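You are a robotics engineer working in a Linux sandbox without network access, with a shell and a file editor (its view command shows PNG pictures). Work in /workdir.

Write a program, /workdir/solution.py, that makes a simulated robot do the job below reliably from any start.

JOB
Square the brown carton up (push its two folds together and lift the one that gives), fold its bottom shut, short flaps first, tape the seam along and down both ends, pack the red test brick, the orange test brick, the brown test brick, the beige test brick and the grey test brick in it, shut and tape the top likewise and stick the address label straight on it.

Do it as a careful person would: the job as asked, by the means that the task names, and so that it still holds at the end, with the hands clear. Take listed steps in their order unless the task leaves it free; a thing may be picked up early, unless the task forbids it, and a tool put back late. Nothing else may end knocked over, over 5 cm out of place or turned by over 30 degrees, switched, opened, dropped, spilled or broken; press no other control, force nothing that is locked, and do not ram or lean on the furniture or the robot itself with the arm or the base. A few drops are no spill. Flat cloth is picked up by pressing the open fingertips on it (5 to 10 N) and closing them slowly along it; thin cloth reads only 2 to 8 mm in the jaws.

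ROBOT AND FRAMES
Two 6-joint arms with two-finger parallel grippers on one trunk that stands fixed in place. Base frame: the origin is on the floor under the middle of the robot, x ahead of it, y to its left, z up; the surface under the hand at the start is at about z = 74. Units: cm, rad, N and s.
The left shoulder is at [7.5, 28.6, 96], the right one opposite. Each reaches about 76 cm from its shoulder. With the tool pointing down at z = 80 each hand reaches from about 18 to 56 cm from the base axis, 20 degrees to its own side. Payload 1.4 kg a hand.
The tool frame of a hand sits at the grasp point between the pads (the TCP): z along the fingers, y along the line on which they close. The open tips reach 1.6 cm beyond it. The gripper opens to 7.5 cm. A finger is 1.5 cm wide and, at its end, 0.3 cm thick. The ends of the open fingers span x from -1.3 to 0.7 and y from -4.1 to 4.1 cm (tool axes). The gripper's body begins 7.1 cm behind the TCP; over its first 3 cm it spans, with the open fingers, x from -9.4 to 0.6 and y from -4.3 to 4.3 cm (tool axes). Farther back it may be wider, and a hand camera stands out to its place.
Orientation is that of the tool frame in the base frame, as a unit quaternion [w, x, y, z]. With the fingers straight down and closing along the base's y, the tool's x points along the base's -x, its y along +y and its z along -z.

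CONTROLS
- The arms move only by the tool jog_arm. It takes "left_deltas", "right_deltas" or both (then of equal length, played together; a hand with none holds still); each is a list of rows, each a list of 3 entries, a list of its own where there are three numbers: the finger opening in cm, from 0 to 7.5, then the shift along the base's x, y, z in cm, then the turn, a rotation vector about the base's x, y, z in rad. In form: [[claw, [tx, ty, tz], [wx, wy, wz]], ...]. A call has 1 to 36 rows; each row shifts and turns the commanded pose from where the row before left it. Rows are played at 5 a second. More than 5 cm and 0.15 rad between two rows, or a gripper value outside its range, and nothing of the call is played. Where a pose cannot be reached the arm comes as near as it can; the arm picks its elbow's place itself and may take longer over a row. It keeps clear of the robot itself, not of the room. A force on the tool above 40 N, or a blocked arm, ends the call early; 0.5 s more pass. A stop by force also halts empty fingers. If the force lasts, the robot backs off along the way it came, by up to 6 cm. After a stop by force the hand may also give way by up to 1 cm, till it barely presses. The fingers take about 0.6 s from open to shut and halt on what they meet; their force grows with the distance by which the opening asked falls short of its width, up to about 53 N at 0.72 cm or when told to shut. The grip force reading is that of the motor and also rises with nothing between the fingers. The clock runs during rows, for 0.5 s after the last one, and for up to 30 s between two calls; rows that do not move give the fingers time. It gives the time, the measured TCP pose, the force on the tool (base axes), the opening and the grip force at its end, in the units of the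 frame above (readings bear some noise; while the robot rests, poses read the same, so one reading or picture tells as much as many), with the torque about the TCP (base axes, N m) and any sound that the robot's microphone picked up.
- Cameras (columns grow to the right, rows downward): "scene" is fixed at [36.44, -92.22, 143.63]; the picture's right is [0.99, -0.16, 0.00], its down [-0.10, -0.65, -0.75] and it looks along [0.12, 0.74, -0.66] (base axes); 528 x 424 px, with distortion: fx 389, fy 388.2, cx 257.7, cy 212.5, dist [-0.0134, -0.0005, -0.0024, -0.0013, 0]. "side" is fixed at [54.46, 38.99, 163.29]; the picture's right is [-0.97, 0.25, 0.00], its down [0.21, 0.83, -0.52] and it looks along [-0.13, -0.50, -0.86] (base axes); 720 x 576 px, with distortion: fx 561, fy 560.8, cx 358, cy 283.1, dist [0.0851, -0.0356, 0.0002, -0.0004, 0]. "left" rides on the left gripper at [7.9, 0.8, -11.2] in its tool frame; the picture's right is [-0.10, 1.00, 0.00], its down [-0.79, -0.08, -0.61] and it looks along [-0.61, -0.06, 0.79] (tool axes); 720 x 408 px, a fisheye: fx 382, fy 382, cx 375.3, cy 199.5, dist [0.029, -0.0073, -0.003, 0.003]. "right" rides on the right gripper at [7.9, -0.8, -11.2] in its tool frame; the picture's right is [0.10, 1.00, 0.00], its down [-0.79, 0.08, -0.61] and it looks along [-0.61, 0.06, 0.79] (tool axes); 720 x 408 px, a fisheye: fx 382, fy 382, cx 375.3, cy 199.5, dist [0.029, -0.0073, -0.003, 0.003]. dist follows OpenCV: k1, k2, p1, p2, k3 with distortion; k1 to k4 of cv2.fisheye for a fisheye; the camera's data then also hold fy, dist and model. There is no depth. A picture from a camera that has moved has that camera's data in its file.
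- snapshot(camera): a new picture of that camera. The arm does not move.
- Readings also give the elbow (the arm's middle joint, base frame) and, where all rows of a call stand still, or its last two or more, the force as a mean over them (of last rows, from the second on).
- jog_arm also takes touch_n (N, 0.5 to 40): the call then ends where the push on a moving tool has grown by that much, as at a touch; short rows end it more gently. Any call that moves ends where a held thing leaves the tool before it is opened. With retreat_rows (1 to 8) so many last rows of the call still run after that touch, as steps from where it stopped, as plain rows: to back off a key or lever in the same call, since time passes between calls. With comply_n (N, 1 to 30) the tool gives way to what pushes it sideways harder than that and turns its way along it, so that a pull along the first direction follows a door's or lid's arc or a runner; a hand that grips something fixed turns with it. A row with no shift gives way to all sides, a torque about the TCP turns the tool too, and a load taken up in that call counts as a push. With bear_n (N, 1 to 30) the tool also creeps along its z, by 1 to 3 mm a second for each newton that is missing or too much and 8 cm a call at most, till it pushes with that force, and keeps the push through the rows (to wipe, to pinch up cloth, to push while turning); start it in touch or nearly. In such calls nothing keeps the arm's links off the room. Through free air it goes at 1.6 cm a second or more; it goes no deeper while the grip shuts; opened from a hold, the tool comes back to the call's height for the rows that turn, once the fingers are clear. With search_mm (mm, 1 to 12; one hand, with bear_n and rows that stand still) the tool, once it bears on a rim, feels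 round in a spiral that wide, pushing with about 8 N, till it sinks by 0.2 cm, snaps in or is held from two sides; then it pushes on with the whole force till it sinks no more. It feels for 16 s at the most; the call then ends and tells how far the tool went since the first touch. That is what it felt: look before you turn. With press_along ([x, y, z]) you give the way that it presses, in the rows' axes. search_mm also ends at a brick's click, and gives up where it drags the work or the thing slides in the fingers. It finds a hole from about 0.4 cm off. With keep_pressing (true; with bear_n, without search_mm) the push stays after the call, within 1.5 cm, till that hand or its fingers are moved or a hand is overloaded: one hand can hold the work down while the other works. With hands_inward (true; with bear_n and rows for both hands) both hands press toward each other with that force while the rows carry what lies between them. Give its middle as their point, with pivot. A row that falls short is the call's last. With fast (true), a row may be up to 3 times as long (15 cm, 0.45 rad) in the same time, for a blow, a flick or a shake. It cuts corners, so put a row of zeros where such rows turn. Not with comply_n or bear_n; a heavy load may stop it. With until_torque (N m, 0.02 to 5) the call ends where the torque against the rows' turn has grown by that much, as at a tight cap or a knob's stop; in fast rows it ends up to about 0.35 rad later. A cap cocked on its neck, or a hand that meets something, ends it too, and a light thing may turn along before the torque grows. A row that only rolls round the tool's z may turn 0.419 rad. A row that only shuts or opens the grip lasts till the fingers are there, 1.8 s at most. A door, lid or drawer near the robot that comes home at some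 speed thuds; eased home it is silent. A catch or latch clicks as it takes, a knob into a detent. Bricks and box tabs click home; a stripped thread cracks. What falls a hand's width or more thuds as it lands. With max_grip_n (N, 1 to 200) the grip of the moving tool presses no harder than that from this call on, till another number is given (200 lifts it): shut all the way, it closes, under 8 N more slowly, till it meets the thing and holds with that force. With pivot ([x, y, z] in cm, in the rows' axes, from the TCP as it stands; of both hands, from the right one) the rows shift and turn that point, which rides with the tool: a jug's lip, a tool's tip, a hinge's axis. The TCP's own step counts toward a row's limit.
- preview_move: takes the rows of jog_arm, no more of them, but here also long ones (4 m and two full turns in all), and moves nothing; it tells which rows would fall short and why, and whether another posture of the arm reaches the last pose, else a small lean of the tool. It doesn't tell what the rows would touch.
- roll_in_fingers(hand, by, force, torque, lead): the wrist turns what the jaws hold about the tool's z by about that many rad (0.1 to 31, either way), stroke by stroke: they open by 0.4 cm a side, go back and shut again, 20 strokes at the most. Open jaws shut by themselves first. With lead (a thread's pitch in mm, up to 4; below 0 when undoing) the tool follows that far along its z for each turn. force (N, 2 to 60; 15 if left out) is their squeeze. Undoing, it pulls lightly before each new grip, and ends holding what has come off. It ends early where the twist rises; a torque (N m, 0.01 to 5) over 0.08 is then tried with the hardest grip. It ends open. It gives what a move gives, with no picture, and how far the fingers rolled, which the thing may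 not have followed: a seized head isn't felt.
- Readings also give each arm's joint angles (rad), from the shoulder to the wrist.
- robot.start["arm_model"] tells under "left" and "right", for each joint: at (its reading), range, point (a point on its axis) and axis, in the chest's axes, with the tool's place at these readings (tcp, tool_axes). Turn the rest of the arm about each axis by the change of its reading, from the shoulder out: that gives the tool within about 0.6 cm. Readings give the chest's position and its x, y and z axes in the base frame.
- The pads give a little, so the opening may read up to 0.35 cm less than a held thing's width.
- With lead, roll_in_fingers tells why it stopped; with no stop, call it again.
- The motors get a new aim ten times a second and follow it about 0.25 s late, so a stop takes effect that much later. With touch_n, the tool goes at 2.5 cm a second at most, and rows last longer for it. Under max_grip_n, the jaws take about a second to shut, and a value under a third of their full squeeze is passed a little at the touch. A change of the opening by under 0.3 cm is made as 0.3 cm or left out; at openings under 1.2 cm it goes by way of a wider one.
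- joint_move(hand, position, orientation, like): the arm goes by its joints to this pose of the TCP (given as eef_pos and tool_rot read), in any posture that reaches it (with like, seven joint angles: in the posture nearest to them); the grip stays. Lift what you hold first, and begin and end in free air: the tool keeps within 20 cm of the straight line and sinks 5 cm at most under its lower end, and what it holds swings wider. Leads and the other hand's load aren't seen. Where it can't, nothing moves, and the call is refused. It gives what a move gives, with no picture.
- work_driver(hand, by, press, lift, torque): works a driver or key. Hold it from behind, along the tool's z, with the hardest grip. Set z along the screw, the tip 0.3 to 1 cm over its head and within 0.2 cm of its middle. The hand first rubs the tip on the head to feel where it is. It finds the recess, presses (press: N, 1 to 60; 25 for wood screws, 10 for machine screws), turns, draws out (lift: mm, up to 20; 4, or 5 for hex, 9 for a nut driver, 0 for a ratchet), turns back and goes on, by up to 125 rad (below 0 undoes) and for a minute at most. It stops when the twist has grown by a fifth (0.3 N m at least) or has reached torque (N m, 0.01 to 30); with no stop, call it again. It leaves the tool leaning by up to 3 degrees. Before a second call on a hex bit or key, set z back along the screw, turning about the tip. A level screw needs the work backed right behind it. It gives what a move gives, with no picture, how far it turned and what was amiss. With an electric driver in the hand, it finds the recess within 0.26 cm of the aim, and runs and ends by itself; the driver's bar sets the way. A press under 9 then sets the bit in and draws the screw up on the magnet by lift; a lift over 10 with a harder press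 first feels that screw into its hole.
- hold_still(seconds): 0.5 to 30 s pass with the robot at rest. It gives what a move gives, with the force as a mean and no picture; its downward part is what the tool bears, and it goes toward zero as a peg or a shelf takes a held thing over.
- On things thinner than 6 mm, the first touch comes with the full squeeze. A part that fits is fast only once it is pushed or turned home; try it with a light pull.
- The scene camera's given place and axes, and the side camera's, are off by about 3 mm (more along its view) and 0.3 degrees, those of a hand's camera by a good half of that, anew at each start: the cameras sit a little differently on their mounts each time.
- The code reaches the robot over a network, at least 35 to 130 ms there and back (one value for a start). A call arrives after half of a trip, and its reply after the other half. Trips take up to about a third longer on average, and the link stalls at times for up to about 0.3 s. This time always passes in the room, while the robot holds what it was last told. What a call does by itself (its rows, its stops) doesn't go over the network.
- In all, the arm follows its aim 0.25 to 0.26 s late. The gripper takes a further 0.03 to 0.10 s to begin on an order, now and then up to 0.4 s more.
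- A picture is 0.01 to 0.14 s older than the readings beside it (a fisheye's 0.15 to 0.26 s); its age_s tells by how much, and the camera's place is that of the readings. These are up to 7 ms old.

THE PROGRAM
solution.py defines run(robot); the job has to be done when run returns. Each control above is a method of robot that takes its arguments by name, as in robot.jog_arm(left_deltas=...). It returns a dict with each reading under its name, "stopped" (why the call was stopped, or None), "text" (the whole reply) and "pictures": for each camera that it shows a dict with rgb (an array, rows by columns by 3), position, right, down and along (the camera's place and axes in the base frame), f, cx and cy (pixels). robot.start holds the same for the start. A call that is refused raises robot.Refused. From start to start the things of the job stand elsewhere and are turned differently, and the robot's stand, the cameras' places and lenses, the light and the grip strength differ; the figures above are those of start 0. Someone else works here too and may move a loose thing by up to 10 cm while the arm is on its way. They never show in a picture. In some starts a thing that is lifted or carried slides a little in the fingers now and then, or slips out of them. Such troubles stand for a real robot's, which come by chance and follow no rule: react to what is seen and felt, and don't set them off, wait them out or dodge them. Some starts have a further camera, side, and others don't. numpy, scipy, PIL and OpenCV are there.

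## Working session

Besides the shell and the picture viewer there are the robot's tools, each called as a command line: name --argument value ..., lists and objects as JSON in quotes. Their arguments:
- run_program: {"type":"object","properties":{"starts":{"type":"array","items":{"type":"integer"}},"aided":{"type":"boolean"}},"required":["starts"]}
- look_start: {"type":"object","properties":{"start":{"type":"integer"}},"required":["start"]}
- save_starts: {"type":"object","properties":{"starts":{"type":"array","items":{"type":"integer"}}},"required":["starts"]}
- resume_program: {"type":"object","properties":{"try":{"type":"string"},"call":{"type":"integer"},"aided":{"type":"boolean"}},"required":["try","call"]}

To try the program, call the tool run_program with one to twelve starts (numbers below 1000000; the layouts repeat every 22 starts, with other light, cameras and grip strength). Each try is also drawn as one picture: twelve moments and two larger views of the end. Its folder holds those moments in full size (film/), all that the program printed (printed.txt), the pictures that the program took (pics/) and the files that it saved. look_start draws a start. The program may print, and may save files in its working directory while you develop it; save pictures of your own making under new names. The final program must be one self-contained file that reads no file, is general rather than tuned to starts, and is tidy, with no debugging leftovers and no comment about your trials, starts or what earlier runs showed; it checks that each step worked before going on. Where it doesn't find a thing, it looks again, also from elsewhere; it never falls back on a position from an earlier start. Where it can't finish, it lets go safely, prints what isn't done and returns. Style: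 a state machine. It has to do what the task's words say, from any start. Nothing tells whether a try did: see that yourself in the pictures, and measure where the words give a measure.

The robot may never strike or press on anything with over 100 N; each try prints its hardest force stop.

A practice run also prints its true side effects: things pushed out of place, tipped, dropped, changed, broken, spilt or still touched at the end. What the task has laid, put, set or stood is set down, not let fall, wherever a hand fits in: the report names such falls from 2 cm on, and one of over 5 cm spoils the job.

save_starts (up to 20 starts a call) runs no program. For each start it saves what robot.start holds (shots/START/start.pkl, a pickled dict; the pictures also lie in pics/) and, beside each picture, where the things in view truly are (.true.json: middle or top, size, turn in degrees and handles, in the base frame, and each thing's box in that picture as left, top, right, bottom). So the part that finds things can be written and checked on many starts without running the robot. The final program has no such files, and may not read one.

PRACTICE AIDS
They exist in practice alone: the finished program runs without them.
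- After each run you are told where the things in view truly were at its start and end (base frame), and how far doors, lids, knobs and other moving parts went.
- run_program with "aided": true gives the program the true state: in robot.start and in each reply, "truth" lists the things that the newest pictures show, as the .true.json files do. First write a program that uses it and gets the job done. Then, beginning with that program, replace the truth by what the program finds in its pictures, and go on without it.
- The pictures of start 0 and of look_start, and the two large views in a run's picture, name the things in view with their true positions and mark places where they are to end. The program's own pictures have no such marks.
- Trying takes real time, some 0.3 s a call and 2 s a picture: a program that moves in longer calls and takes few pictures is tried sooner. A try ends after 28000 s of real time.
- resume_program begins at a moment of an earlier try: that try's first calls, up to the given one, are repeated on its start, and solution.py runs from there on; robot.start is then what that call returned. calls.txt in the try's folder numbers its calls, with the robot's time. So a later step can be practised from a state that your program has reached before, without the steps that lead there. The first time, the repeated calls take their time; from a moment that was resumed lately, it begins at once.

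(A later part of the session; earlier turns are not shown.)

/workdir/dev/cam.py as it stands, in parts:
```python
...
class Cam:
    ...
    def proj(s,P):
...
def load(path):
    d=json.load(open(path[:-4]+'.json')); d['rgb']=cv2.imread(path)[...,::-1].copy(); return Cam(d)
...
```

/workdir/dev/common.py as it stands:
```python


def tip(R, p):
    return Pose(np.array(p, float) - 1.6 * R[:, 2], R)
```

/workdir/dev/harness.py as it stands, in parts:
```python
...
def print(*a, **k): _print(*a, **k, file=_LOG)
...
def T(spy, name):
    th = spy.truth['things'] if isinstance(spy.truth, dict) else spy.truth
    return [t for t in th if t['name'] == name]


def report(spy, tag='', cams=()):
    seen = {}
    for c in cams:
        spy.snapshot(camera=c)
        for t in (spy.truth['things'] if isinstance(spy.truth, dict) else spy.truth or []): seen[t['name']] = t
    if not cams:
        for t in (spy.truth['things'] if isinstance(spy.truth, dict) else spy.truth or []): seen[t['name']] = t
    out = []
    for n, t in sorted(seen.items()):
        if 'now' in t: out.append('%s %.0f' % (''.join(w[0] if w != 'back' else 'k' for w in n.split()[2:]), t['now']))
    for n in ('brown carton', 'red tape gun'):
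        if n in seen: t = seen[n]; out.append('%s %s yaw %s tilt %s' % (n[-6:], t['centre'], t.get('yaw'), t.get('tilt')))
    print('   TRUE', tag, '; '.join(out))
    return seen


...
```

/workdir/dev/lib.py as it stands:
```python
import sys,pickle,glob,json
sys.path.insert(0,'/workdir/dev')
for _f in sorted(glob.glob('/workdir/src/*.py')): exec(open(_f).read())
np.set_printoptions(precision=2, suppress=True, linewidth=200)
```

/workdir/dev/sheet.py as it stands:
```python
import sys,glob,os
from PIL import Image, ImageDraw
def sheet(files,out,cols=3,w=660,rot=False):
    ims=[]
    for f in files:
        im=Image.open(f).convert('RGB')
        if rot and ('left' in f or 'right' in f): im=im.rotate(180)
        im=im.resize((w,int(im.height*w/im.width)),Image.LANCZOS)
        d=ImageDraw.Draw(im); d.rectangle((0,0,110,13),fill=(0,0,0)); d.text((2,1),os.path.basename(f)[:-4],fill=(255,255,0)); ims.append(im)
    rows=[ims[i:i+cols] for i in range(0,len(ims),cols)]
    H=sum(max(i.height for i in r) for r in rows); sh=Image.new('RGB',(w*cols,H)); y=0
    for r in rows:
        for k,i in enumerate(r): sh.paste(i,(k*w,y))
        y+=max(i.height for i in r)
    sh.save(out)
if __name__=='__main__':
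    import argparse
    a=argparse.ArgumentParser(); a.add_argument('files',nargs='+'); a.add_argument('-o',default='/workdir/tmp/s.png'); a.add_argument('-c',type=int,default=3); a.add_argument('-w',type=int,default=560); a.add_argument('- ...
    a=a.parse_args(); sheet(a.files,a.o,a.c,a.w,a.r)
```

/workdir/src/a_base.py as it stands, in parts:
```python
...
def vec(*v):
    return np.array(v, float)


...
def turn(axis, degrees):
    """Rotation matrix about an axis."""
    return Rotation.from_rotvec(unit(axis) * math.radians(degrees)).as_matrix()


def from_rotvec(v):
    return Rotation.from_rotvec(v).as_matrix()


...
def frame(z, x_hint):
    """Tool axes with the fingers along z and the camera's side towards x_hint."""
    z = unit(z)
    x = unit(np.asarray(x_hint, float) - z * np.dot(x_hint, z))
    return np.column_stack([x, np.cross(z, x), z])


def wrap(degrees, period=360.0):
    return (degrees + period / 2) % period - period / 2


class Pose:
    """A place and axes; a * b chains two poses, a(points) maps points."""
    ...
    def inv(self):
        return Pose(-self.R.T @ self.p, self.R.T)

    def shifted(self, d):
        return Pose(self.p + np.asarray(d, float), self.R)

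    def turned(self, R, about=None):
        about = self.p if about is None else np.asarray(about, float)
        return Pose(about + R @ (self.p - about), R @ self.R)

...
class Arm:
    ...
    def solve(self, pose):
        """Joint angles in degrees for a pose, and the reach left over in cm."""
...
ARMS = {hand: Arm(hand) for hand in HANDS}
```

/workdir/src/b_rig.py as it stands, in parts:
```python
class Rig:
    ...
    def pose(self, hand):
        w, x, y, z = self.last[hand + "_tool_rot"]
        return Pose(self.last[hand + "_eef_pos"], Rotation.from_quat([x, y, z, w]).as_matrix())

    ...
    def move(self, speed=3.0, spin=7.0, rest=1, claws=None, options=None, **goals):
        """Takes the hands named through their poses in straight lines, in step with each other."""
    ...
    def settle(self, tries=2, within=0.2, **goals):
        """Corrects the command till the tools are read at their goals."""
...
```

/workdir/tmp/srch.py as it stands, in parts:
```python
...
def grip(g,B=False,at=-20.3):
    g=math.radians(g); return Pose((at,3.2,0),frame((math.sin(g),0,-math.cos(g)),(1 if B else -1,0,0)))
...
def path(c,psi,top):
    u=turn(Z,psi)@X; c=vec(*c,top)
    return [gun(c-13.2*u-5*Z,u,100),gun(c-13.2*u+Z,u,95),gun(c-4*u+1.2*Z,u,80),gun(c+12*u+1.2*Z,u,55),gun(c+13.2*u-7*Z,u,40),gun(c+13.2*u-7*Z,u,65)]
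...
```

```bash
cd /workdir
cat >> dev/common.py <<'E'


def gun_grip(g, nose_side, at=-20.3, dz=-0.4):
    g = math.radians(g)
    return Pose((at, 3.2, dz), frame((math.sin(g), 0, -math.cos(g)), (1 if nose_side else -1, 0, 0)))


def gun_upright(p, u, h):
    h = math.radians(h); x = -(math.cos(h) * u + math.sin(h) * Z); s = np.cross(Z, u)
    return Pose(p, np.column_stack([x, np.cross(s, x), s]))


def gun_lying(handle, yaw):
    R = turn(Z, yaw)
    return Pose(vec(handle[0], handle[1], 76.9) + R @ vec(23.3, -3.2, 0), R)


def show(spy, name):
    for t in T(spy, name): print('   ', {k: v for k, v in t.items() if k not in ('box',)})
E
dev/x <<'E'
def experiment(spy, rig):
    G=gun_lying((39.5,-56.9),10); A=gun_grip(20,False); B=gun_grip(15,True,at=-19.3)
    rig.move(right=[(G*A).shifted([0,0,14]),(G*A).shifted([0,0,6])],claws={'right':5.5}); rig.settle(right=(G*A).shifted([0,0,6]))
    report(spy,'above',['right'])
    rig.move(right=rig.aim['right'].shifted([0,0,-6]),speed=1.5); rig.settle(right=G*A)
    report(spy,'at',['right'])
    rig.grip('right',0)
    rig.move(right=rig.aim['right'].shifted([0,0,4]),speed=1,rest=2)
    report(spy,'lifted',['right']); show(spy,'red tape gun')
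    S=gun_lying((40,-63),60)
    rig.move(right=(S*A).shifted([0,0,4]),speed=2,spin=5)
    rig.move(right=(S*A).shifted([0,0,0.3]),speed=1,rest=2); rig.settle(right=S*A)
    rig.grip('right',5.5)
    rig.move(right=rig.aim['right'].shifted([0,0,9]))
    report(spy,'staged',['right']); show(spy,'red tape gun')
    t=T(spy,'red tape gun')[0]; S=gun_lying(t['handles'][0],t['yaw'] if abs(wrap(t['yaw']-60))<90 else t['yaw']+180)
    print(ARMS['right'].solve(S*A),ARMS['right'].solve(S*B))
    up=(S*B).shifted([0,0,9])
    mid=Pose(up.p,turn(Z,-90)@(S*gun_grip(0,False)).R)
    rig.move(right=[mid,up.turned(turn(Z,0))],spin=8); rig.settle(right=up)
    report(spy,'aboveB',['right'])
    rig.move(right=rig.aim['right'].shifted([0,0,-9]),speed=1.5); rig.settle(right=S*B)
    rig.grip('right',0)
    report(spy,'gripB',['right']); show(spy,'red tape gun')
    rig.move(right=rig.aim['right'].shifted([0,0,6]),speed=1,rest=2)
    report(spy,'liftB',['right','side']); show(spy,'red tape gun')
E
```

```text
built e9
```

run_program --starts '[4]' --aided true

```text
start 4: the program ran to its end; ended at 36 s after 26 calls; force stops 0; side effects: carton gun is still touched; picture: runs/013_start4/film.png
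truly, at the start (base frame, cm): brown carton middle [47.0, -11.5, 74.2], turned -90.0 degrees; test brick middle [41.1, 32.6, 75.6], turned -29.0 degrees; brown carton inside top [42.5, -11.5, 82.8], turned -90.0 degrees; test brick middle [56.7, 25.4, 75.6], turned 179.0 degrees; test brick middle [41.7, 8.1, 75.6], turned 173.0 degrees; test brick middle [36.0, 24.0, 75.6], turned 2.0 degrees; test brick middle [38.1, 16.0, 75.6], turned 20.0 degrees; address label middle [58.5, 13.0, 81.5], turned -90.0 degrees; brown carton left bottom flap middle [38.0, -8.0, 74.9], turned to 0.0 degrees (shut 90.0, open 0.0); brown carton front bottom flap middle [37.6, -11.5, 74.2], turned to 0.0 degrees (shut 90.0, open 0.0); brown carton left wall middle [47.0, -8.0, 74.9], turned to 2.0 degrees (shut 90.0, open 0.0); brown carton back bottom flap middle [37.6, -28.5, 75.2], turned to 0.0 degrees (shut 90.0, open 0.0); brown carton right bottom flap middle [38.0, -32.0, 74.5], turned to -0.0 degrees (shut 90.0, open 0.0); brown carton left top flap middle [56.0, -8.0, 74.9], turned to 0.0 degrees (shut 90.0, open 0.0); brown carton back wall middle [47.0, -28.5, 75.2], turned to 178.0 degrees (shut 90.0, open 0.0); label feeder middle [61.1, 13.0, 77.7], turned -90.0 degrees
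truly, at the end (base frame, cm): brown carton middle [47.0, -11.5, 74.2], turned -90.0 degrees; test brick middle [41.1, 32.6, 75.6], turned -29.0 degrees; brown carton inside top [42.5, -11.5, 82.8], turned -90.0 degrees; test brick middle [56.7, 25.4, 75.6], turned 179.0 degrees; test brick middle [41.7, 8.1, 75.6], turned 173.0 degrees; test brick middle [36.0, 24.0, 75.6], turned 2.0 degrees; test brick middle [38.1, 16.0, 75.6], turned 20.0 degrees; address label middle [58.5, 13.0, 81.5], turned -90.0 degrees; red tape gun middle [42.9, -54.0, 79.1], turned 58.0 degrees; brown carton right bottom flap middle [38.0, -32.0, 74.5], turned to -0.0 degrees (shut 90.0, open 0.0); brown carton right wall middle [47.0, -32.0, 74.5], turned to 2.0 degrees (shut 90.0, open 0.0); brown carton right top flap middle [56.0, -32.0, 74.5], turned to -0.0 degrees (shut 90.0, open 0.0); brown carton back bottom flap middle [37.6, -28.5, 75.2], turned to 0.0 degrees (shut 90.0, open 0.0); brown carton back wall middle [47.0, -28.5, 75.2], turned to 178.0 degrees (shut 90.0, open 0.0); brown carton back top flap middle [56.4, -28.5, 75.2], turned to 0.0 degrees (shut 90.0, open 0.0); label feeder middle [61.1, 13.0, 77.7], turned -90.0 degrees
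truly, parts that move: brown carton left bottom flap turns from 90 (shut) to 0 (open) degrees: 0 at the start, 0 to 0 on the way, 0 at the end; brown carton front bottom flap turns from 90 (shut) to 0 (open) degrees: 0 at the start, 0 to 0 on the way, 0 at the end; brown carton left wall turns from 90 (shut) to 0 (open) degrees: 2 at the start, 2 to 2 on the way, 2 at the end; brown carton back bottom flap turns from 90 (shut) to 0 (open) degrees: 0 at the start, 0 to 0 on the way, 0 at the end; brown carton right bottom flap turns from 90 (shut) to 0 (open) degrees: -0 at the start, -0 to -0 on the way, -0 at the end; brown carton left top flap turns from 90 (shut) to 0 (open) degrees: 0 at the start, 0 to 0 on the way, 0 at the end; brown carton back wall turns from 90 (shut) to 0 (open) degrees: 178 at the start, 178 to 178 on the way, 178 at the end; brown carton right wall turns from 90 (shut) to 0 (open) degrees: 2 at the start, 2 to 2 on the way, 2 at the end
```

```bash
cd /workdir && R=$(dev/l) && cat $R/log.txt | cut -c1-260 && python3 dev/sheet.py -r -c 3 -w 480 $R/pics/0{0[1-9],[1-9]?}_right.png
```

```text
#1 t5 jog r p[ 42.5 -56.6  83.3] F[1. 0. 3.] w5.50 
#2 t6 jog r p[ 42.4 -56.3  82.4] F[0. 1. 1.] w5.50 
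   TRUE above kbf 0; ktf 0; kw 178; rbf -0; rtf -0; rw 2; carton [47.0, -11.5, 74.2] yaw -90.0 tilt 0; pe gun [48.4, -53.6, 76.9] yaw 10.0 tilt 0
#4 t8 jog r p[ 42.4 -56.4  76.6] F[1. 0. 1.] w5.50 
   TRUE at kbf 0; ktf 0; kw 178; rbf -0; rtf -0; rw 2; carton [47.0, -11.5, 74.2] yaw -90.0 tilt 0; pe gun [48.4, -53.6, 76.9] yaw 10.0 tilt 0
#6 t10 jog r p[ 42.4 -56.4  76.5] F[-0.  0.  3.] w2.21 
#7 t11 jog r p[ 41.4 -55.6  77.6] F[ 0.  0. -7.] w2.20 
   TRUE lifted kbf 0; ktf 0; kw 178; rbf -0; rtf -0; rw 2; carton [47.0, -11.5, 74.2] yaw -90.0 tilt 0; pe gun [47.3, -52.2, 77.8] yaw 8.0 tilt 5
    {'name': 'red tape gun', 'centre': [47.3, -52.2, 77.8], 'size': [30.7, 12.5, 5.8], 'yaw': 8.0, 'tilt': 5, 'foot_top_z': [73.9, 81.7], 'handles': [[38.3, -55.2, 78.1]]}
#9 t14 jog r p[ 41.  -60.9  79.8] F[ 0.  1. -4.] w2.18 
#10 t16 jog r p[ 41.2 -61.   76.8] F[-2.  2. -1.] w2.18 
#11 t17 jog r p[ 41.4 -60.7  76.5] F[ 2. -2. -0.] w2.18 
#12 t18 jog r p[ 41.5 -60.4  76.4] F[-6.  5. -2.] w2.18 
#13 t20 jog r p[ 41.5 -60.7  76.4] F[ 2. -2. -0.] w5.48 right hand out of reach, approached as far as the arm can: row 1 (row 1: the arm can't take that pose from this posture; short by 0.0 cm and 0.052 rad)
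#14 t21 jog r p[ 41.7 -59.5  84.6] F[-0. -1. -2.] w5.48 
   TRUE staged kbf 0; ktf 0; kw 178; rbf -0; rtf -0; rw 2; carton [47.0, -11.5, 74.2] yaw -90.0 tilt 0; pe gun [43.4, -53.9, 76.9] yaw 58.0 tilt 0
    {'name': 'red tape gun', 'centre': [43.4, -53.9, 76.9], 'size': [30.7, 12.5, 5.8], 'yaw': 58.0, 'tilt': 0, 'foot_top_z': [74.0, 79.8], 'handles': [[40.0, -62.8, 76.9]]}
(array([ -42.24,   56.71,   69.11,   57.88,   70.33, -100.89]), 5.9023663961583495) (array([-49.25,  62.91,  62.29,  59.34,  75.69,  72.18]), 4.557825751575393)
#16 t27 jog r p[ 42.2 -58.   84.9] F[ 6. -6.  0.] w5.48 
#17 t28 jog r p[ 42.4 -59.7  86.8] F[-3.  4.  0.] w5.48 
#18 t29 jog r p[ 42.1 -59.4  85.6] F[-3.  4.  0.] w5.48 
   TRUE aboveB kbf 0; ktf 0; kw 178; rbf -0; rtf -0; rw 2; carton [47.0, -11.5, 74.2] yaw -90.0 tilt 0; pe gun [43.4, -53.9, 76.9] yaw 58.0 tilt 0
#20 t31 jog r p[ 42.3 -59.6  76.9] F[-2.  1.  2.] w5.48 
#21 t32 jog r p[ 42.1 -59.5  76.4] F[ 0. -1.  2.] w5.48 
#22 t34 jog r p[ 42.1 -59.4  76.3] F[ 0. -1.  2.] w2.20 
   TRUE gripB kbf 0; ktf 0; kw 178; rbf -0; rtf -0; rw 2; carton [47.0, -11.5, 74.2] yaw -90.0 tilt 0; pe gun [43.7, -54.0, 76.9] yaw 58.0 tilt 1
    {'name': 'red tape gun', 'centre': [43.7, -54.0, 76.9], 'size': [30.7, 12.5, 5.8], 'yaw': 58.0, 'tilt': 1, 'foot_top_z': [73.9, 80.0], 'handles': [[40.1, -62.8, 76.9]]}
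#24 t36 jog r p[ 41.2 -59.4  78.8] F[ 0. -0. -8.] w2.18 
   TRUE liftB kbf 0; ktf 0; kw 178; rbf -0; rtf -0; rw 2; carton [47.0, -11.5, 74.2] yaw -90.0 tilt 0; pe gun [42.9, -54.0, 79.1] yaw 58.0 tilt 4
    {'name': 'red tape gun', 'centre': [42.9, -54.0, 79.1], 'size': [30.7, 12.5, 5.8], 'yaw': 58.0, 'tilt': 4, 'foot_top_z': [75.3, 83.0], 'handles': [[39.3, -62.9, 79.4]]}
```

View /workdir/tmp/s.png

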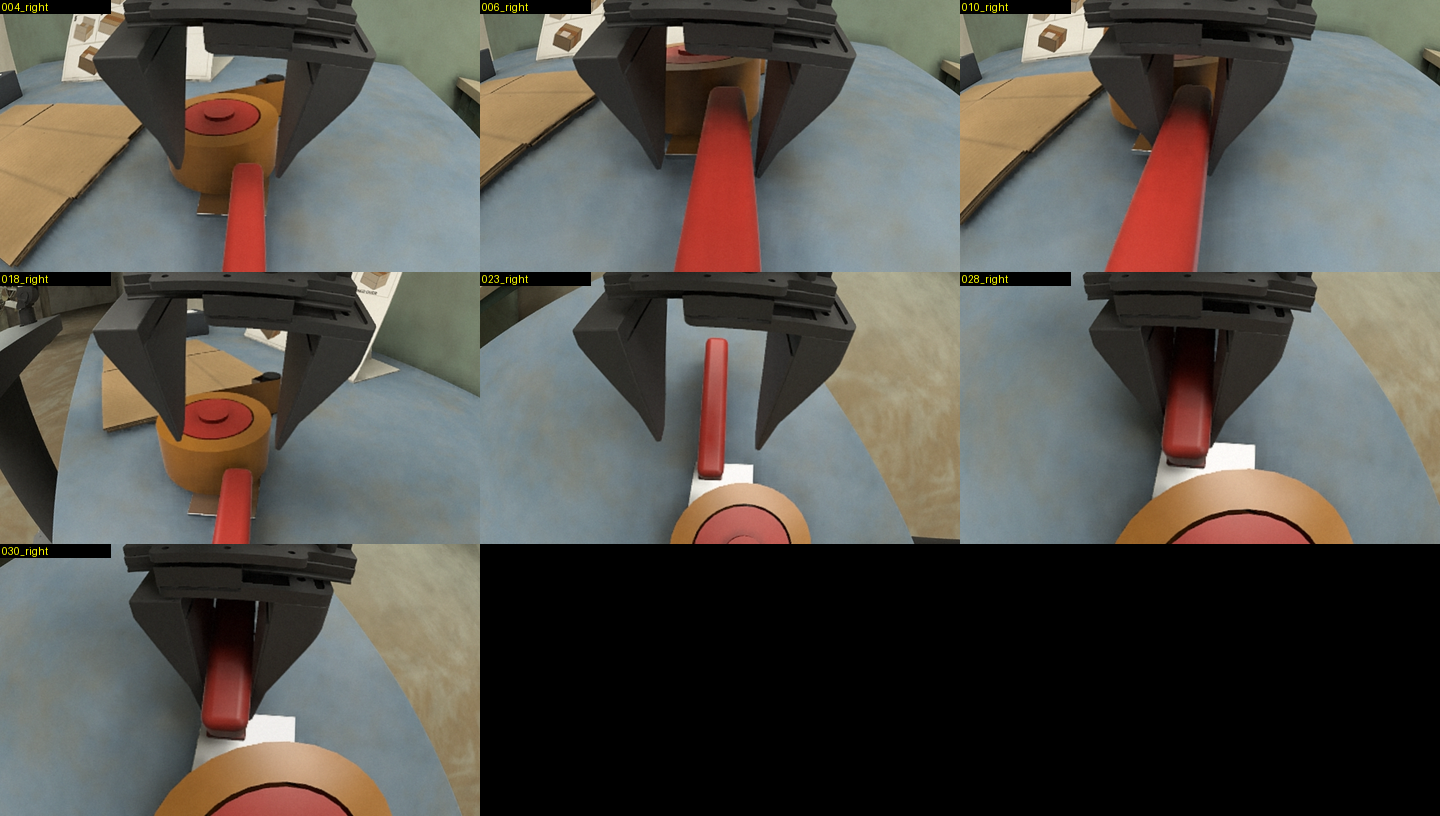

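```bash
cd /workdir && dev/x 13 24 <<'E'
def experiment(spy, rig):
    B=gun_grip(15,True,at=-19.3)
    RL=frame([0.35,-0.5,-1],[-0.45,1,0])
    rig.move(left=[tip(RL,[37,-4,84]),tip(RL,[37,-4,73.5])],claws={'left':6.5},speed=2)
    rig.move(right=rig.aim['right'].shifted([0,0,20]))
    def P(y,z,h,x=50): return gun_upright(vec(x,y,z),Y,h)*B
    def now():
        g=rig.pose('right')*B.inv(); return g.p
    rig.move(right=P(-37,83,80),spin=5); rig.settle(right=P(-37,83,80))
    print('roller read',now()); report(spy,'upright',['left','right']); show(spy,'red tape gun')
    rig.move(right=rig.aim['right'].shifted([0,0,-5.5]),speed=1,rest=3); print('roller read',now())
    rig.move(right=rig.aim['right'].shifted([0,0,-2.5]),speed=1,rest=3); print('roller read',now())
    report(spy,'pressed',['left']); show(spy,'red tape gun')
    for i in range(3):
        rig.move(right=rig.aim['right'].shifted([0,6,0]),speed=.6,rest=3); print('roller read',now())
        report(spy,'pulled',['left'])
    report(spy,'end',['side','scene'])
    rig.move(right=rig.aim['right'].shifted([0,3,8]),speed=.6,rest=3); print('roller read',now())
    report(spy,'lifted',['left','side'])
E
```

```text
built e10
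```

resume_program --try "013_start4" --call 24 --aided true

```text
start 4: the program ran to its end; ended at 71 s after 21 calls; force stops 0; side effects: carton left bottom is still touched; carton gun is still touched; picture: runs/014_start4/film.png
truly, at the start (base frame, cm): brown carton middle [47.0, -11.5, 74.2], turned -90.0 degrees; test brick middle [41.1, 32.6, 75.6], turned -29.0 degrees; brown carton inside top [42.5, -11.5, 82.8], turned -90.0 degrees; test brick middle [56.7, 25.4, 75.6], turned 179.0 degrees; test brick middle [41.7, 8.1, 75.6], turned 173.0 degrees; test brick middle [36.0, 24.0, 75.6], turned 2.0 degrees; test brick middle [38.1, 16.0, 75.6], turned 20.0 degrees; address label middle [58.5, 13.0, 81.5], turned -90.0 degrees; brown carton left bottom flap middle [38.0, -8.0, 74.9], turned to 0.0 degrees (shut 90.0, open 0.0); brown carton front bottom flap middle [37.6, -11.5, 74.2], turned to 0.0 degrees (shut 90.0, open 0.0); brown carton left wall middle [47.0, -8.0, 74.9], turned to 2.0 degrees (shut 90.0, open 0.0); brown carton back bottom flap middle [37.6, -28.5, 75.2], turned to 0.0 degrees (shut 90.0, open 0.0); brown carton right bottom flap middle [38.0, -32.0, 74.5], turned to -0.0 degrees (shut 90.0, open 0.0); brown carton left top flap middle [56.0, -8.0, 74.9], turned to 0.0 degrees (shut 90.0, open 0.0); brown carton back wall middle [47.0, -28.5, 75.2], turned to 178.0 degrees (shut 90.0, open 0.0); label feeder middle [61.1, 13.0, 77.7], turned -90.0 degrees
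truly, at the end (base frame, cm): brown carton middle [47.7, -12.4, 74.2], turned -90.0 degrees; test brick middle [41.1, 32.6, 75.6], turned -29.0 degrees; brown carton inside top [43.3, -12.4, 82.9], turned -90.0 degrees; test brick middle [56.7, 25.4, 75.6], turned 179.0 degrees; test brick middle [41.7, 8.1, 75.6], turned 173.0 degrees; test brick middle [36.0, 24.0, 75.6], turned 2.0 degrees; test brick middle [38.1, 16.0, 75.6], turned 20.0 degrees; address label middle [58.5, 13.0, 81.5], turned -90.0 degrees; brown carton left bottom flap middle [38.7, -8.9, 74.8], turned to 0.4 degrees (shut 90.0, open 0.0); red tape gun middle [51.2, -19.6, 96.7], turned -69.0 degrees; brown carton front bottom flap middle [38.4, -12.5, 74.2], turned to -0.1 degrees (shut 90.0, open 0.0); brown carton left wall middle [47.7, -8.9, 74.9], turned to 2.0 degrees (shut 90.0, open 0.0); brown carton left top flap middle [56.7, -8.8, 74.9], turned to 0.0 degrees (shut 90.0, open 0.0); brown carton front top flap middle [57.1, -12.3, 74.2], turned to 0.0 degrees (shut 90.0, open 0.0); brown carton back bottom flap middle [38.5, -29.4, 75.2], turned to 0.0 degrees (shut 90.0, open 0.0); brown carton back wall middle [47.9, -29.4, 75.2], turned to 178.0 degrees (shut 90.0, open 0.0)
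truly, parts that move: brown carton left bottom flap turns from 90 (shut) to 0 (open) degrees: 0 at the start, 0 to 0.5 on the way, 0.4 at the end; brown carton front bottom flap turns from 90 (shut) to 0 (open) degrees: 0 at the start, -0.1 to 0 on the way, -0.1 at the end; brown carton left wall turns from 90 (shut) to 0 (open) degrees: 2 at the start, 2 to 2 on the way, 2 at the end; brown carton back bottom flap turns from 90 (shut) to 0 (open) degrees: 0 at the start, 0 to 0 on the way, 0 at the end; brown carton right bottom flap turns from 90 (shut) to 0 (open) degrees: -0 at the start, -0 to -0 on the way, -0 at the end; brown carton left top flap turns from 90 (shut) to 0 (open) degrees: 0 at the start, 0 to 0 on the way, 0 at the end; brown carton back wall turns from 90 (shut) to 0 (open) degrees: 178 at the start, 178 to 178 on the way, 178 at the end; brown carton right wall turns from 90 (shut) to 0 (open) degrees: 2 at the start, 2 to 2 on the way, 2 at the end
```

```bash
cd /workdir && R=$(dev/l) && cat $R/log.txt | cut -c1-260 && python3 dev/sheet.py -r -c 3 -w 560 $R/pics/*_left.png $R/pics/*_side.png $R/pics/*_scene.png
```

```text
#25 t41 jog l p[37.4 -4.2 77.2] F[-3.  3. 10.] w6.49 
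#26 t43 jog r p[ 41.7 -59.8  89.5] F[ 2. -2. -6.] w2.18 right hand out of reach, approached as far as the arm can: row 4 (row 4: joint 4 at its end (1 is at the shoulder); short by 1.1 cm and 0.0 rad)
#27 t49 jog r p[ 49.5 -36.  101.4] F[ 5. -2. -3.] w2.18 
#28 t51 jog r p[ 50.5 -36.3 102.3] F[ 3.  0. -2.] w2.18 
#29 t52 jog r p[ 50.4 -36.8 102.3] F[ 1.  0. -5.] w2.18 
roller read [ 49.99 -36.92  82.73]
   TRUE upright kbf 0; fbf -0; ftf 0; lbf 0; ltf 0; lw 2; rw 2; carton [47.7, -12.4, 74.2] yaw -90.0 tilt 0; pe gun [50.6, -39.0, 96.7] yaw -61.0 tilt 94
    {'name': 'red tape gun', 'centre': [50.6, -39.0, 96.7], 'size': [30.7, 12.5, 5.8], 'yaw': -61.0, 'tilt': 94, 'foot_top_z': [80.5, 112.9], 'handles': [[49.8, -36.1, 105.7]]}
#32 t54 jog r p[ 50.2 -36.8  97.7] F[-0.  0.  0.] w2.18 
roller read [ 50.02 -36.98  78.1 ]
#33 t56 jog r p[ 50.7 -36.9  96.8] F[-1.  1.  2.] w2.18 
roller read [ 51.62 -37.31  77.25]
   TRUE pressed kw 178; fbf -0; ftf 0; lbf 0; ltf 0; lw 2; rw 2; carton [47.7, -12.4, 74.2] yaw -90.0 tilt 0; pe gun [51.2, -39.1, 91.3] yaw -45.0 tilt 98
    {'name': 'red tape gun', 'centre': [51.2, -39.1, 91.3], 'size': [30.7, 12.5, 5.8], 'yaw': -45.0, 'tilt': 98, 'foot_top_z': [75.0, 107.7], 'handles': [[49.8, -36.1, 100.2]]}
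#35 t60 jog r p[ 51.  -31.5  96.8] F[ 4. -1. -1.] w2.18 
roller read [ 52.16 -32.43  77.34]
   TRUE pulled ktf 0; kw 178; fbf -0; lbf 0; ltf 0; lw 2; rw 2; carton [47.7, -12.4, 74.2] yaw -90.0 tilt 0; pe gun [51.7, -34.2, 91.4] yaw -51.0 tilt 98
#37 t63 jog r p[ 50.5 -25.5  96.8] F[-5. -2. -1.] w2.18 
roller read [ 51.67 -26.72  77.29]
   TRUE pulled ktf 0; kw 178; fbf -0; ftf 0; lbf 0; ltf 0; lw 2; carton [47.7, -12.4, 74.2] yaw -90.0 tilt 0; pe gun [51.3, -28.4, 91.5] yaw -54.0 tilt 98
#39 t66 jog r p[ 50.5 -19.6  96.8] F[-5. -4. -2.] w2.18 
roller read [ 51.7  -20.93  77.28]
   TRUE pulled ktf 0; kw 178; fbf -0; ftf 0; lbf 0; ltf 0; lw 2; carton [47.7, -12.4, 74.2] yaw -90.0 tilt 0; pe gun [51.4, -22.6, 91.5] yaw -55.0 tilt 98
   TRUE end ktf 0; kw 178; fbf -0; ftf 0; lbf 0; ltf 0; lw 2; carton [47.7, -12.4, 74.2] yaw -90.0 tilt 0; pe gun [51.4, -22.6, 91.5] yaw -55.0 tilt 98
#43 t71 jog r p[ 50.6 -16.4 102. ] F[ 1. -1. -9.] w2.18 
roller read [ 50.58 -18.34  82.57]
   TRUE lifted kbf 0; kw 178; fbf -0; ftf 0; lbf 0; ltf 0; lw 2; carton [47.7, -12.4, 74.2] yaw -90.0 tilt 0; pe gun [51.2, -19.6, 96.7] yaw -69.0 tilt 95
```

View /workdir/tmp/s.png

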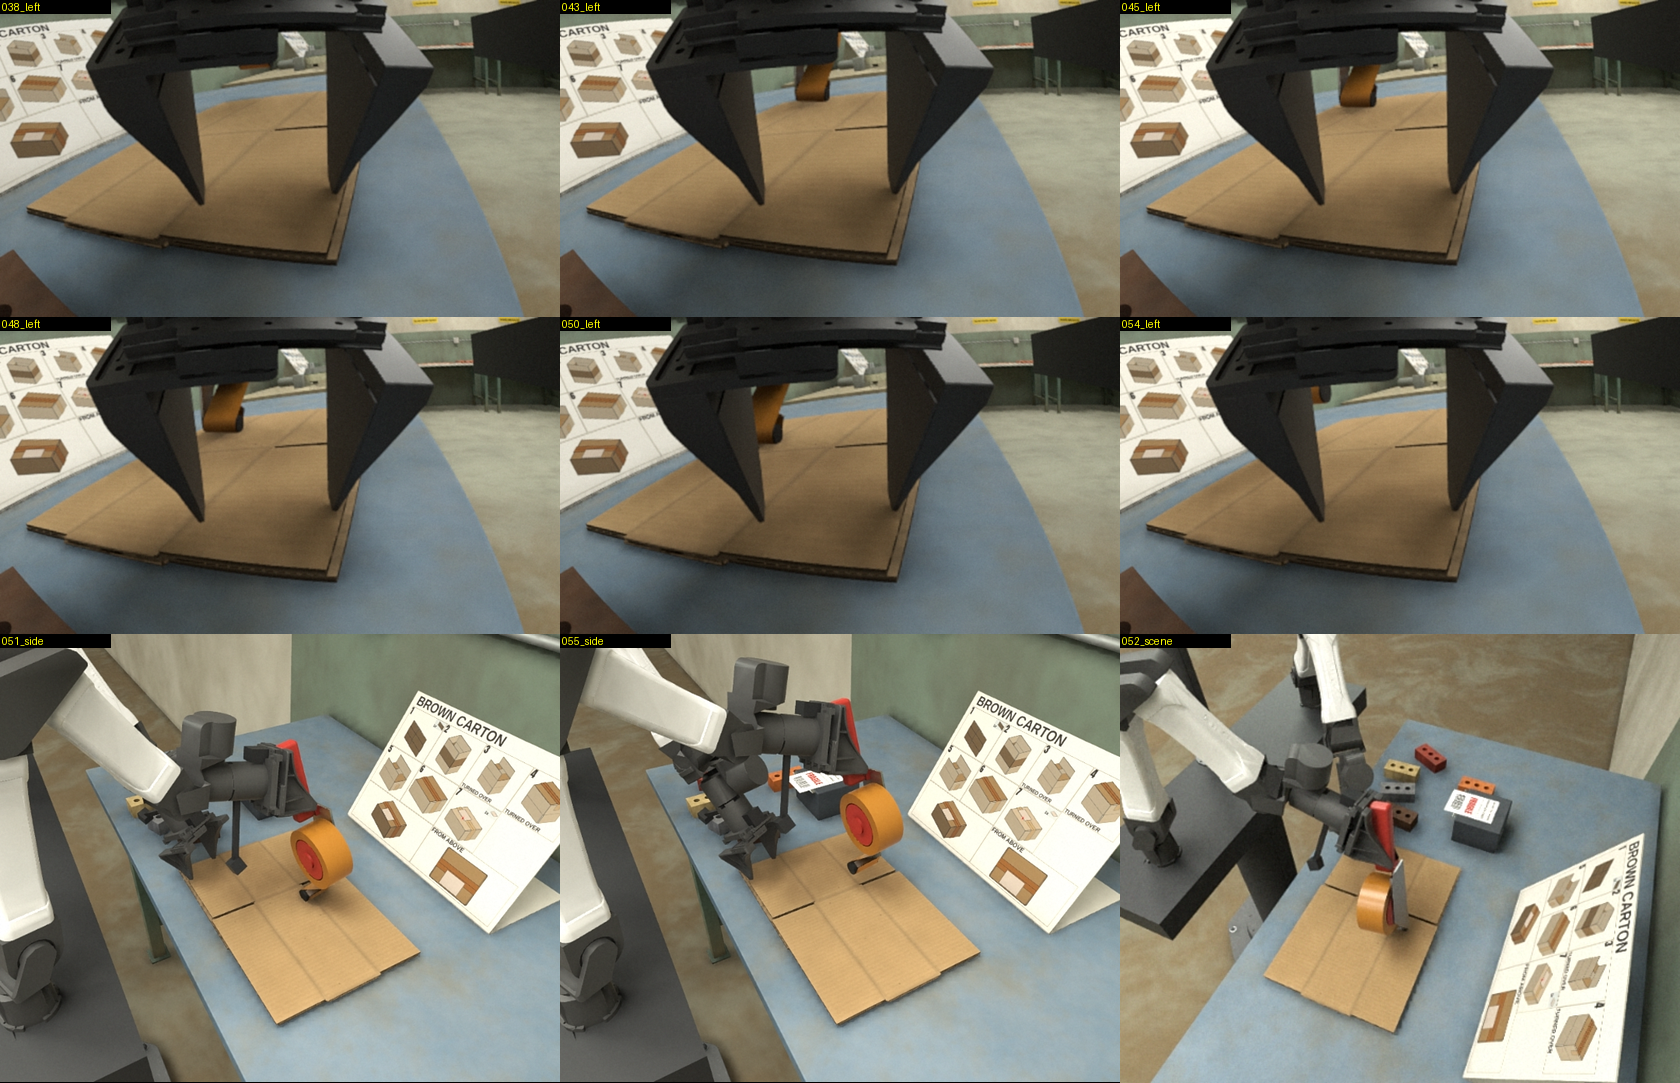

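```bash
cd /workdir && cat >> dev/common.py <<'E'


def true_gun(spy, guess):
    """Full true pose of the gun from centre, handle and tilt (guess picks the branch)."""
    t = T(spy, 'red tape gun')[0]
    c, hd = np.array(t['centre']), np.array(t['handles'][0])
    def res(w):
        R = from_rotvec(w) @ guess.R
        return np.r_[R @ vec(9.34, 1.70, 0) - (c - hd), (R[2, 2] - math.cos(math.radians(t['tilt']))) * 9, 0.5 * w]
    R = from_rotvec(least_squares(res, np.zeros(3)).x) @ guess.R
    return Pose(c + R @ vec(13.96, -4.9, 0), R)
E
dev/x 14 31 <<'E'
def experiment(spy, rig):
    B=gun_grip(15,True,at=-19.3)
    def P(y,z,h,x=50): return gun_upright(vec(x,y,z),Y,h)*B
    def st(tag):
        g=rig.pose('right')*B.inv(); t=true_gun(spy,g); print('  ',tag,'read',g.p,'true',t.p,'axis',t.R[:,2]); return t
    def level():
        for i in range(2):
            t=st('lvl'); a=math.degrees(math.asin(t.R[2,2]))
            if abs(a)<1: break
            rig.move(right=rig.aim['right'].turned(turn(Y,-a*1.2),(rig.aim['right']*B.inv()).p),rest=2)
    spy.snapshot(camera='right')
    for h,press,x in ((80,3,54),(45,3,49),(45,6,44)):
        rig.move(right=P(-37,83,h,x),spin=5); rig.settle(right=P(-37,83,h,x)); level()
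        rig.move(right=rig.aim['right'].shifted([0,0,-6-press]),speed=1,rest=3); level()
        rig.move(right=rig.aim['right'],rest=6)
        rig.move(right=rig.aim['right'].shifted([0,12,0]),speed=.5,rest=3); st('pulled')
        spy.snapshot(camera='side'); spy.snapshot(camera='right')
        rig.move(right=rig.aim['right'].shifted([0,0,7+press]),speed=.6,rest=3); st('lifted')
        spy.snapshot(camera='side'); spy.snapshot(camera='right')
E
```

```text
built e11
```

resume_program --try "014_start4" --call 31 --aided true

```text
start 4: the program ran to its end; ended at 120 s after 40 calls; force stops 0; side effects: carton left bottom is still touched; carton gun is still touched; picture: runs/015_start4/film.png
truly, at the start (base frame, cm): brown carton middle [47.0, -11.5, 74.2], turned -90.0 degrees; test brick middle [41.1, 32.6, 75.6], turned -29.0 degrees; brown carton inside top [42.5, -11.5, 82.8], turned -90.0 degrees; test brick middle [56.7, 25.4, 75.6], turned 179.0 degrees; test brick middle [41.7, 8.1, 75.6], turned 173.0 degrees; test brick middle [36.0, 24.0, 75.6], turned 2.0 degrees; test brick middle [38.1, 16.0, 75.6], turned 20.0 degrees; address label middle [58.5, 13.0, 81.5], turned -90.0 degrees; brown carton left bottom flap middle [38.0, -8.0, 74.9], turned to 0.0 degrees (shut 90.0, open 0.0); brown carton front bottom flap middle [37.6, -11.5, 74.2], turned to 0.0 degrees (shut 90.0, open 0.0); brown carton left wall middle [47.0, -8.0, 74.9], turned to 2.0 degrees (shut 90.0, open 0.0); brown carton back bottom flap middle [37.6, -28.5, 75.2], turned to 0.0 degrees (shut 90.0, open 0.0); brown carton right bottom flap middle [38.0, -32.0, 74.5], turned to -0.0 degrees (shut 90.0, open 0.0); brown carton left top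 flap middle [56.0, -8.0, 74.9], turned to 0.0 degrees (shut 90.0, open 0.0); brown carton back wall middle [47.0, -28.5, 75.2], turned to 178.0 degrees (shut 90.0, open 0.0); label feeder middle [61.1, 13.0, 77.7], turned -90.0 degrees
truly, at the end (base frame, cm): brown carton middle [47.8, -12.5, 74.2], turned -90.0 degrees; test brick middle [41.1, 32.6, 75.6], turned -29.0 degrees; brown carton inside top [43.3, -12.5, 82.9], turned -90.0 degrees; test brick middle [56.7, 25.4, 75.6], turned 179.0 degrees; test brick middle [41.7, 8.1, 75.6], turned 173.0 degrees; test brick middle [36.0, 24.0, 75.6], turned 2.0 degrees; test brick middle [38.1, 16.0, 75.6], turned 20.0 degrees; address label middle [58.5, 13.0, 81.5], turned -90.0 degrees; brown carton left bottom flap middle [38.8, -9.0, 74.8], turned to 0.4 degrees (shut 90.0, open 0.0); red tape gun middle [48.5, -21.4, 96.6], turned -96.0 degrees; brown carton front bottom flap middle [38.4, -12.5, 74.2], turned to -0.1 degrees (shut 90.0, open 0.0); brown carton left wall middle [47.7, -8.9, 74.9], turned to 2.0 degrees (shut 90.0, open 0.0); brown carton left top flap middle [56.7, -8.9, 74.9], turned to 0.0 degrees (shut 90.0, open 0.0); brown carton front top flap middle [57.2, -12.4, 74.2], turned to 0.0 degrees (shut 90.0, open 0.0); brown carton back bottom flap middle [38.5, -29.5, 75.2], turned to 0.0 degrees (shut 90.0, open 0.0); brown carton back wall middle [47.9, -29.4, 75.2], turned to 178.0 degrees (shut 90.0, open 0.0)
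truly, parts that move: brown carton left bottom flap turns from 90 (shut) to 0 (open) degrees: 0 at the start, 0 to 0.5 on the way, 0.4 at the end; brown carton front bottom flap turns from 90 (shut) to 0 (open) degrees: 0 at the start, -0.1 to 0 on the way, -0.1 at the end; brown carton left wall turns from 90 (shut) to 0 (open) degrees: 2 at the start, 2 to 2 on the way, 2 at the end; brown carton back bottom flap turns from 90 (shut) to 0 (open) degrees: 0 at the start, 0 to 0 on the way, 0 at the end; brown carton right bottom flap turns from 90 (shut) to 0 (open) degrees: -0 at the start, -0 to -0 on the way, -0 at the end; brown carton left top flap turns from 90 (shut) to 0 (open) degrees: 0 at the start, 0 to 0 on the way, 0 at the end; brown carton back wall turns from 90 (shut) to 0 (open) degrees: 178 at the start, 178 to 178 on the way, 178 at the end; brown carton right wall turns from 90 (shut) to 0 (open) degrees: 2 at the start, 2 to 2 on the way, 2 at the end
```

```bash
cd /workdir && cat > dev/crop.py <<'E'
#!/usr/bin/env python3
# usage: crop.py x,y,z halfsize_cm cols tile_px files...   (crops each picture about a 3D point)
import sys; sys.path.insert(0,'/workdir/dev')
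from cam import *
import os
P=np.array([float(v) for v in sys.argv[1].split(',')]); half=float(sys.argv[2]); cols=int(sys.argv[3]); W=int(sys.argv[4]); tiles=[]
for f in sys.argv[5:]:
    c=load(f); u=c.proj(P); r=half*c.K[0,0]/np.linalg.norm(P-c.p); s=W/(2*r)*(-1 if c.fish else 1)
    M=np.array([[s,0,W/2-s*u[0]],[0,s,W*.4-s*u[1]]])
    t=cv2.warpAffine(c.rgb[...,::-1].copy(),M,(W,int(W*.8)),flags=cv2.INTER_CUBIC)
    cv2.putText(t,os.path.basename(f)[:-4],(3,12),0,.45,(0,255,255)); tiles.append(t)
while len(tiles)%cols: tiles.append(np.zeros_like(tiles[0]))
cv2.imwrite('/workdir/tmp/s.png',np.vstack([np.hstack(tiles[i:i+cols]) for i in range(0,len(tiles),cols)]))
E
R=$(dev/l) && cat $R/log.txt | cut -c1-200 && python3 dev/crop.py 49,-28,80 20 3 420 $R/pics/*_side.png
```

```text
#33 t54 jog r p[ 53.1 -35.7 101.7] F[-8. -0. -7.] w2.18 
#34 t55 jog r p[ 54.8 -36.4 102.6] F[ 0.  1. -2.] w2.18 
#35 t56 jog r p[ 54.5 -37.  102.1] F[-2.  1. -2.] w2.18 
   lvl read [ 53.87 -37.09  82.58] true [ 54.62 -36.27  82.1 ] axis [-1.   -0.01 -0.02]
#36 t57 jog r p[ 54.5 -37.  101.8] F[-7.  2. -6.] w2.18 
   lvl read [ 53.55 -37.13  82.28] true [ 53.91 -36.33  81.89] axis [-1.   -0.05  0.02]
#37 t60 jog r p[ 55.6 -37.2  96.7] F[0. 1. 3.] w2.18 
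   lvl read [ 56.58 -37.68  77.16] true [ 57.09 -36.89  76.79] axis [-1.   -0.03 -0.09]
#38 t61 jog r p[ 57.3 -37.3  96.6] F[-6.  0. -1.] w2.18 
   lvl read [ 56.48 -37.56  77.01] true [ 57.04 -37.08  76.66] axis [-1.   -0.06 -0.  ]
#39 t63 jog r p[ 57.3 -37.3  96.6] F[-5.  0. -1.] w2.18 
#40 t69 jog r p[ 57.4 -25.7  96.6] F[-7. -2. -1.] w2.18 
   pulled read [ 56.47 -26.67  77.04] true [ 57.02 -26.81  76.73] axis [-1.   -0.07  0.02]
#43 t74 jog r p[ 57.  -25.6 102.2] F[-0. -1. -8.] w2.18 
   lifted read [ 53.7  -26.83  82.9 ] true [ 54.16 -26.87  82.36] axis [-0.99 -0.06  0.14]
#46 t77 jog r p[ 49.1 -24.6  98. ] F[ 5.  0. -4.] w2.18 
#47 t78 jog r p[ 49.4 -25.5  99.6] F[ 3.  3. -3.] w2.18 
#48 t79 jog r p[ 49.4 -25.6  99.2] F[-0.  0. -1.] w2.18 
   lvl read [ 49.11 -36.86  83.25] true [ 50.46 -36.11  82.58] axis [-1.   -0.09 -0.  ]
#49 t82 jog r p[ 49.9 -25.8  93.2] F[1. 1. 3.] w2.18 
   lvl read [ 51.04 -37.42  77.57] true [ 53.07 -37.29  76.98] axis [-0.99 -0.08 -0.12]
#50 t84 jog r p[ 52.2 -26.   93. ] F[-1.  0. -3.] w2.18 
   lvl read [ 51.05 -38.13  77.65] true [ 52.88 -37.91  76.72] axis [-1.   -0.07  0.02]
#51 t86 jog r p[ 52.2 -26.   93. ] F[-1.  1. -2.] w2.18 
#52 t91 jog r p[ 51.8 -15.9  92.8] F[-4. -3.  1.] w2.18 right hand out of reach, approached as far as the arm can: row 22 (row 22: the arm would meet the other arm; short by 0.4 cm and 0.0 rad)
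   pulled read [ 50.27 -27.94  77.42] true [ 52.37 -28.52  76.89] axis [-1.   -0.06  0.03]
#55 t96 jog r p[ 51.7 -15.5  99.2] F[ 1. -1. -8.] w2.18 
   lifted read [ 49.12 -27.33  83.83] true [ 50.75 -27.63  82.78] axis [-0.99 -0.06  0.12]
#58 t98 jog r p[ 43.8 -24.9  95.9] F[ 4.  3. -5.] w2.18 
#59 t99 jog r p[ 44.4 -25.6  98.4] F[ 1.  2. -7.] w2.18 
#60 t100 jog r p[ 44.4 -25.7  98.7] F[ 0.  1. -8.] w2.18 
   lvl read [ 43.97 -37.1   82.82] true [ 45.82 -37.    81.94] axis [-1.   -0.09 -0.02]
#61 t101 jog r p[ 44.8 -25.7  99.2] F[-2.  0. -8.] w2.18 
   lvl read [ 44.33 -37.08  83.27] true [ 46.22 -36.9   82.44] axis [-1.   -0.09 -0.02]
#62 t102 jog r p[ 45.1 -25.7  99.5] F[-3.  0. -7.] w2.18 
#63 t106 jog r p[ 46.6 -25.7  92.9] F[-0.  1.  8.] w2.18 
   lvl read [ 48.14 -37.47  77.27] true [ 50.27 -37.65  77.09] axis [-0.98 -0.08 -0.16]
#64 t107 jog r p[ 49.8 -25.6  92.7] F[-1.  1.  1.] w2.18 
   lvl read [ 48.78 -37.7   77.36] true [ 50.59 -37.8   76.82] axis [-1.   -0.07  0.02]
#65 t109 jog r p[ 49.8 -25.6  92.7] F[-1.  1.  1.] w2.18 
#66 t114 jog r p[ 49.  -17.6  92.1] F[-2. -3.  5.] w2.18 right hand out of reach, approached as far as the arm can: row 20 (row 20: the arm would meet the other arm; short by 0.4 cm and 0.0 rad)
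   pulled read [ 46.72 -30.11  77.21] true [ 48.62 -30.9   76.78] axis [-1.   -0.03  0.07]
#69 t120 jog r p[ 48.5 -16.2  99.9] F[ 1. -1. -8.] w2.18 
   lifted read [ 44.99 -27.74  84.54] true [ 46.73 -28.22  83.59] axis [-0.98 -0.08  0.17]
```

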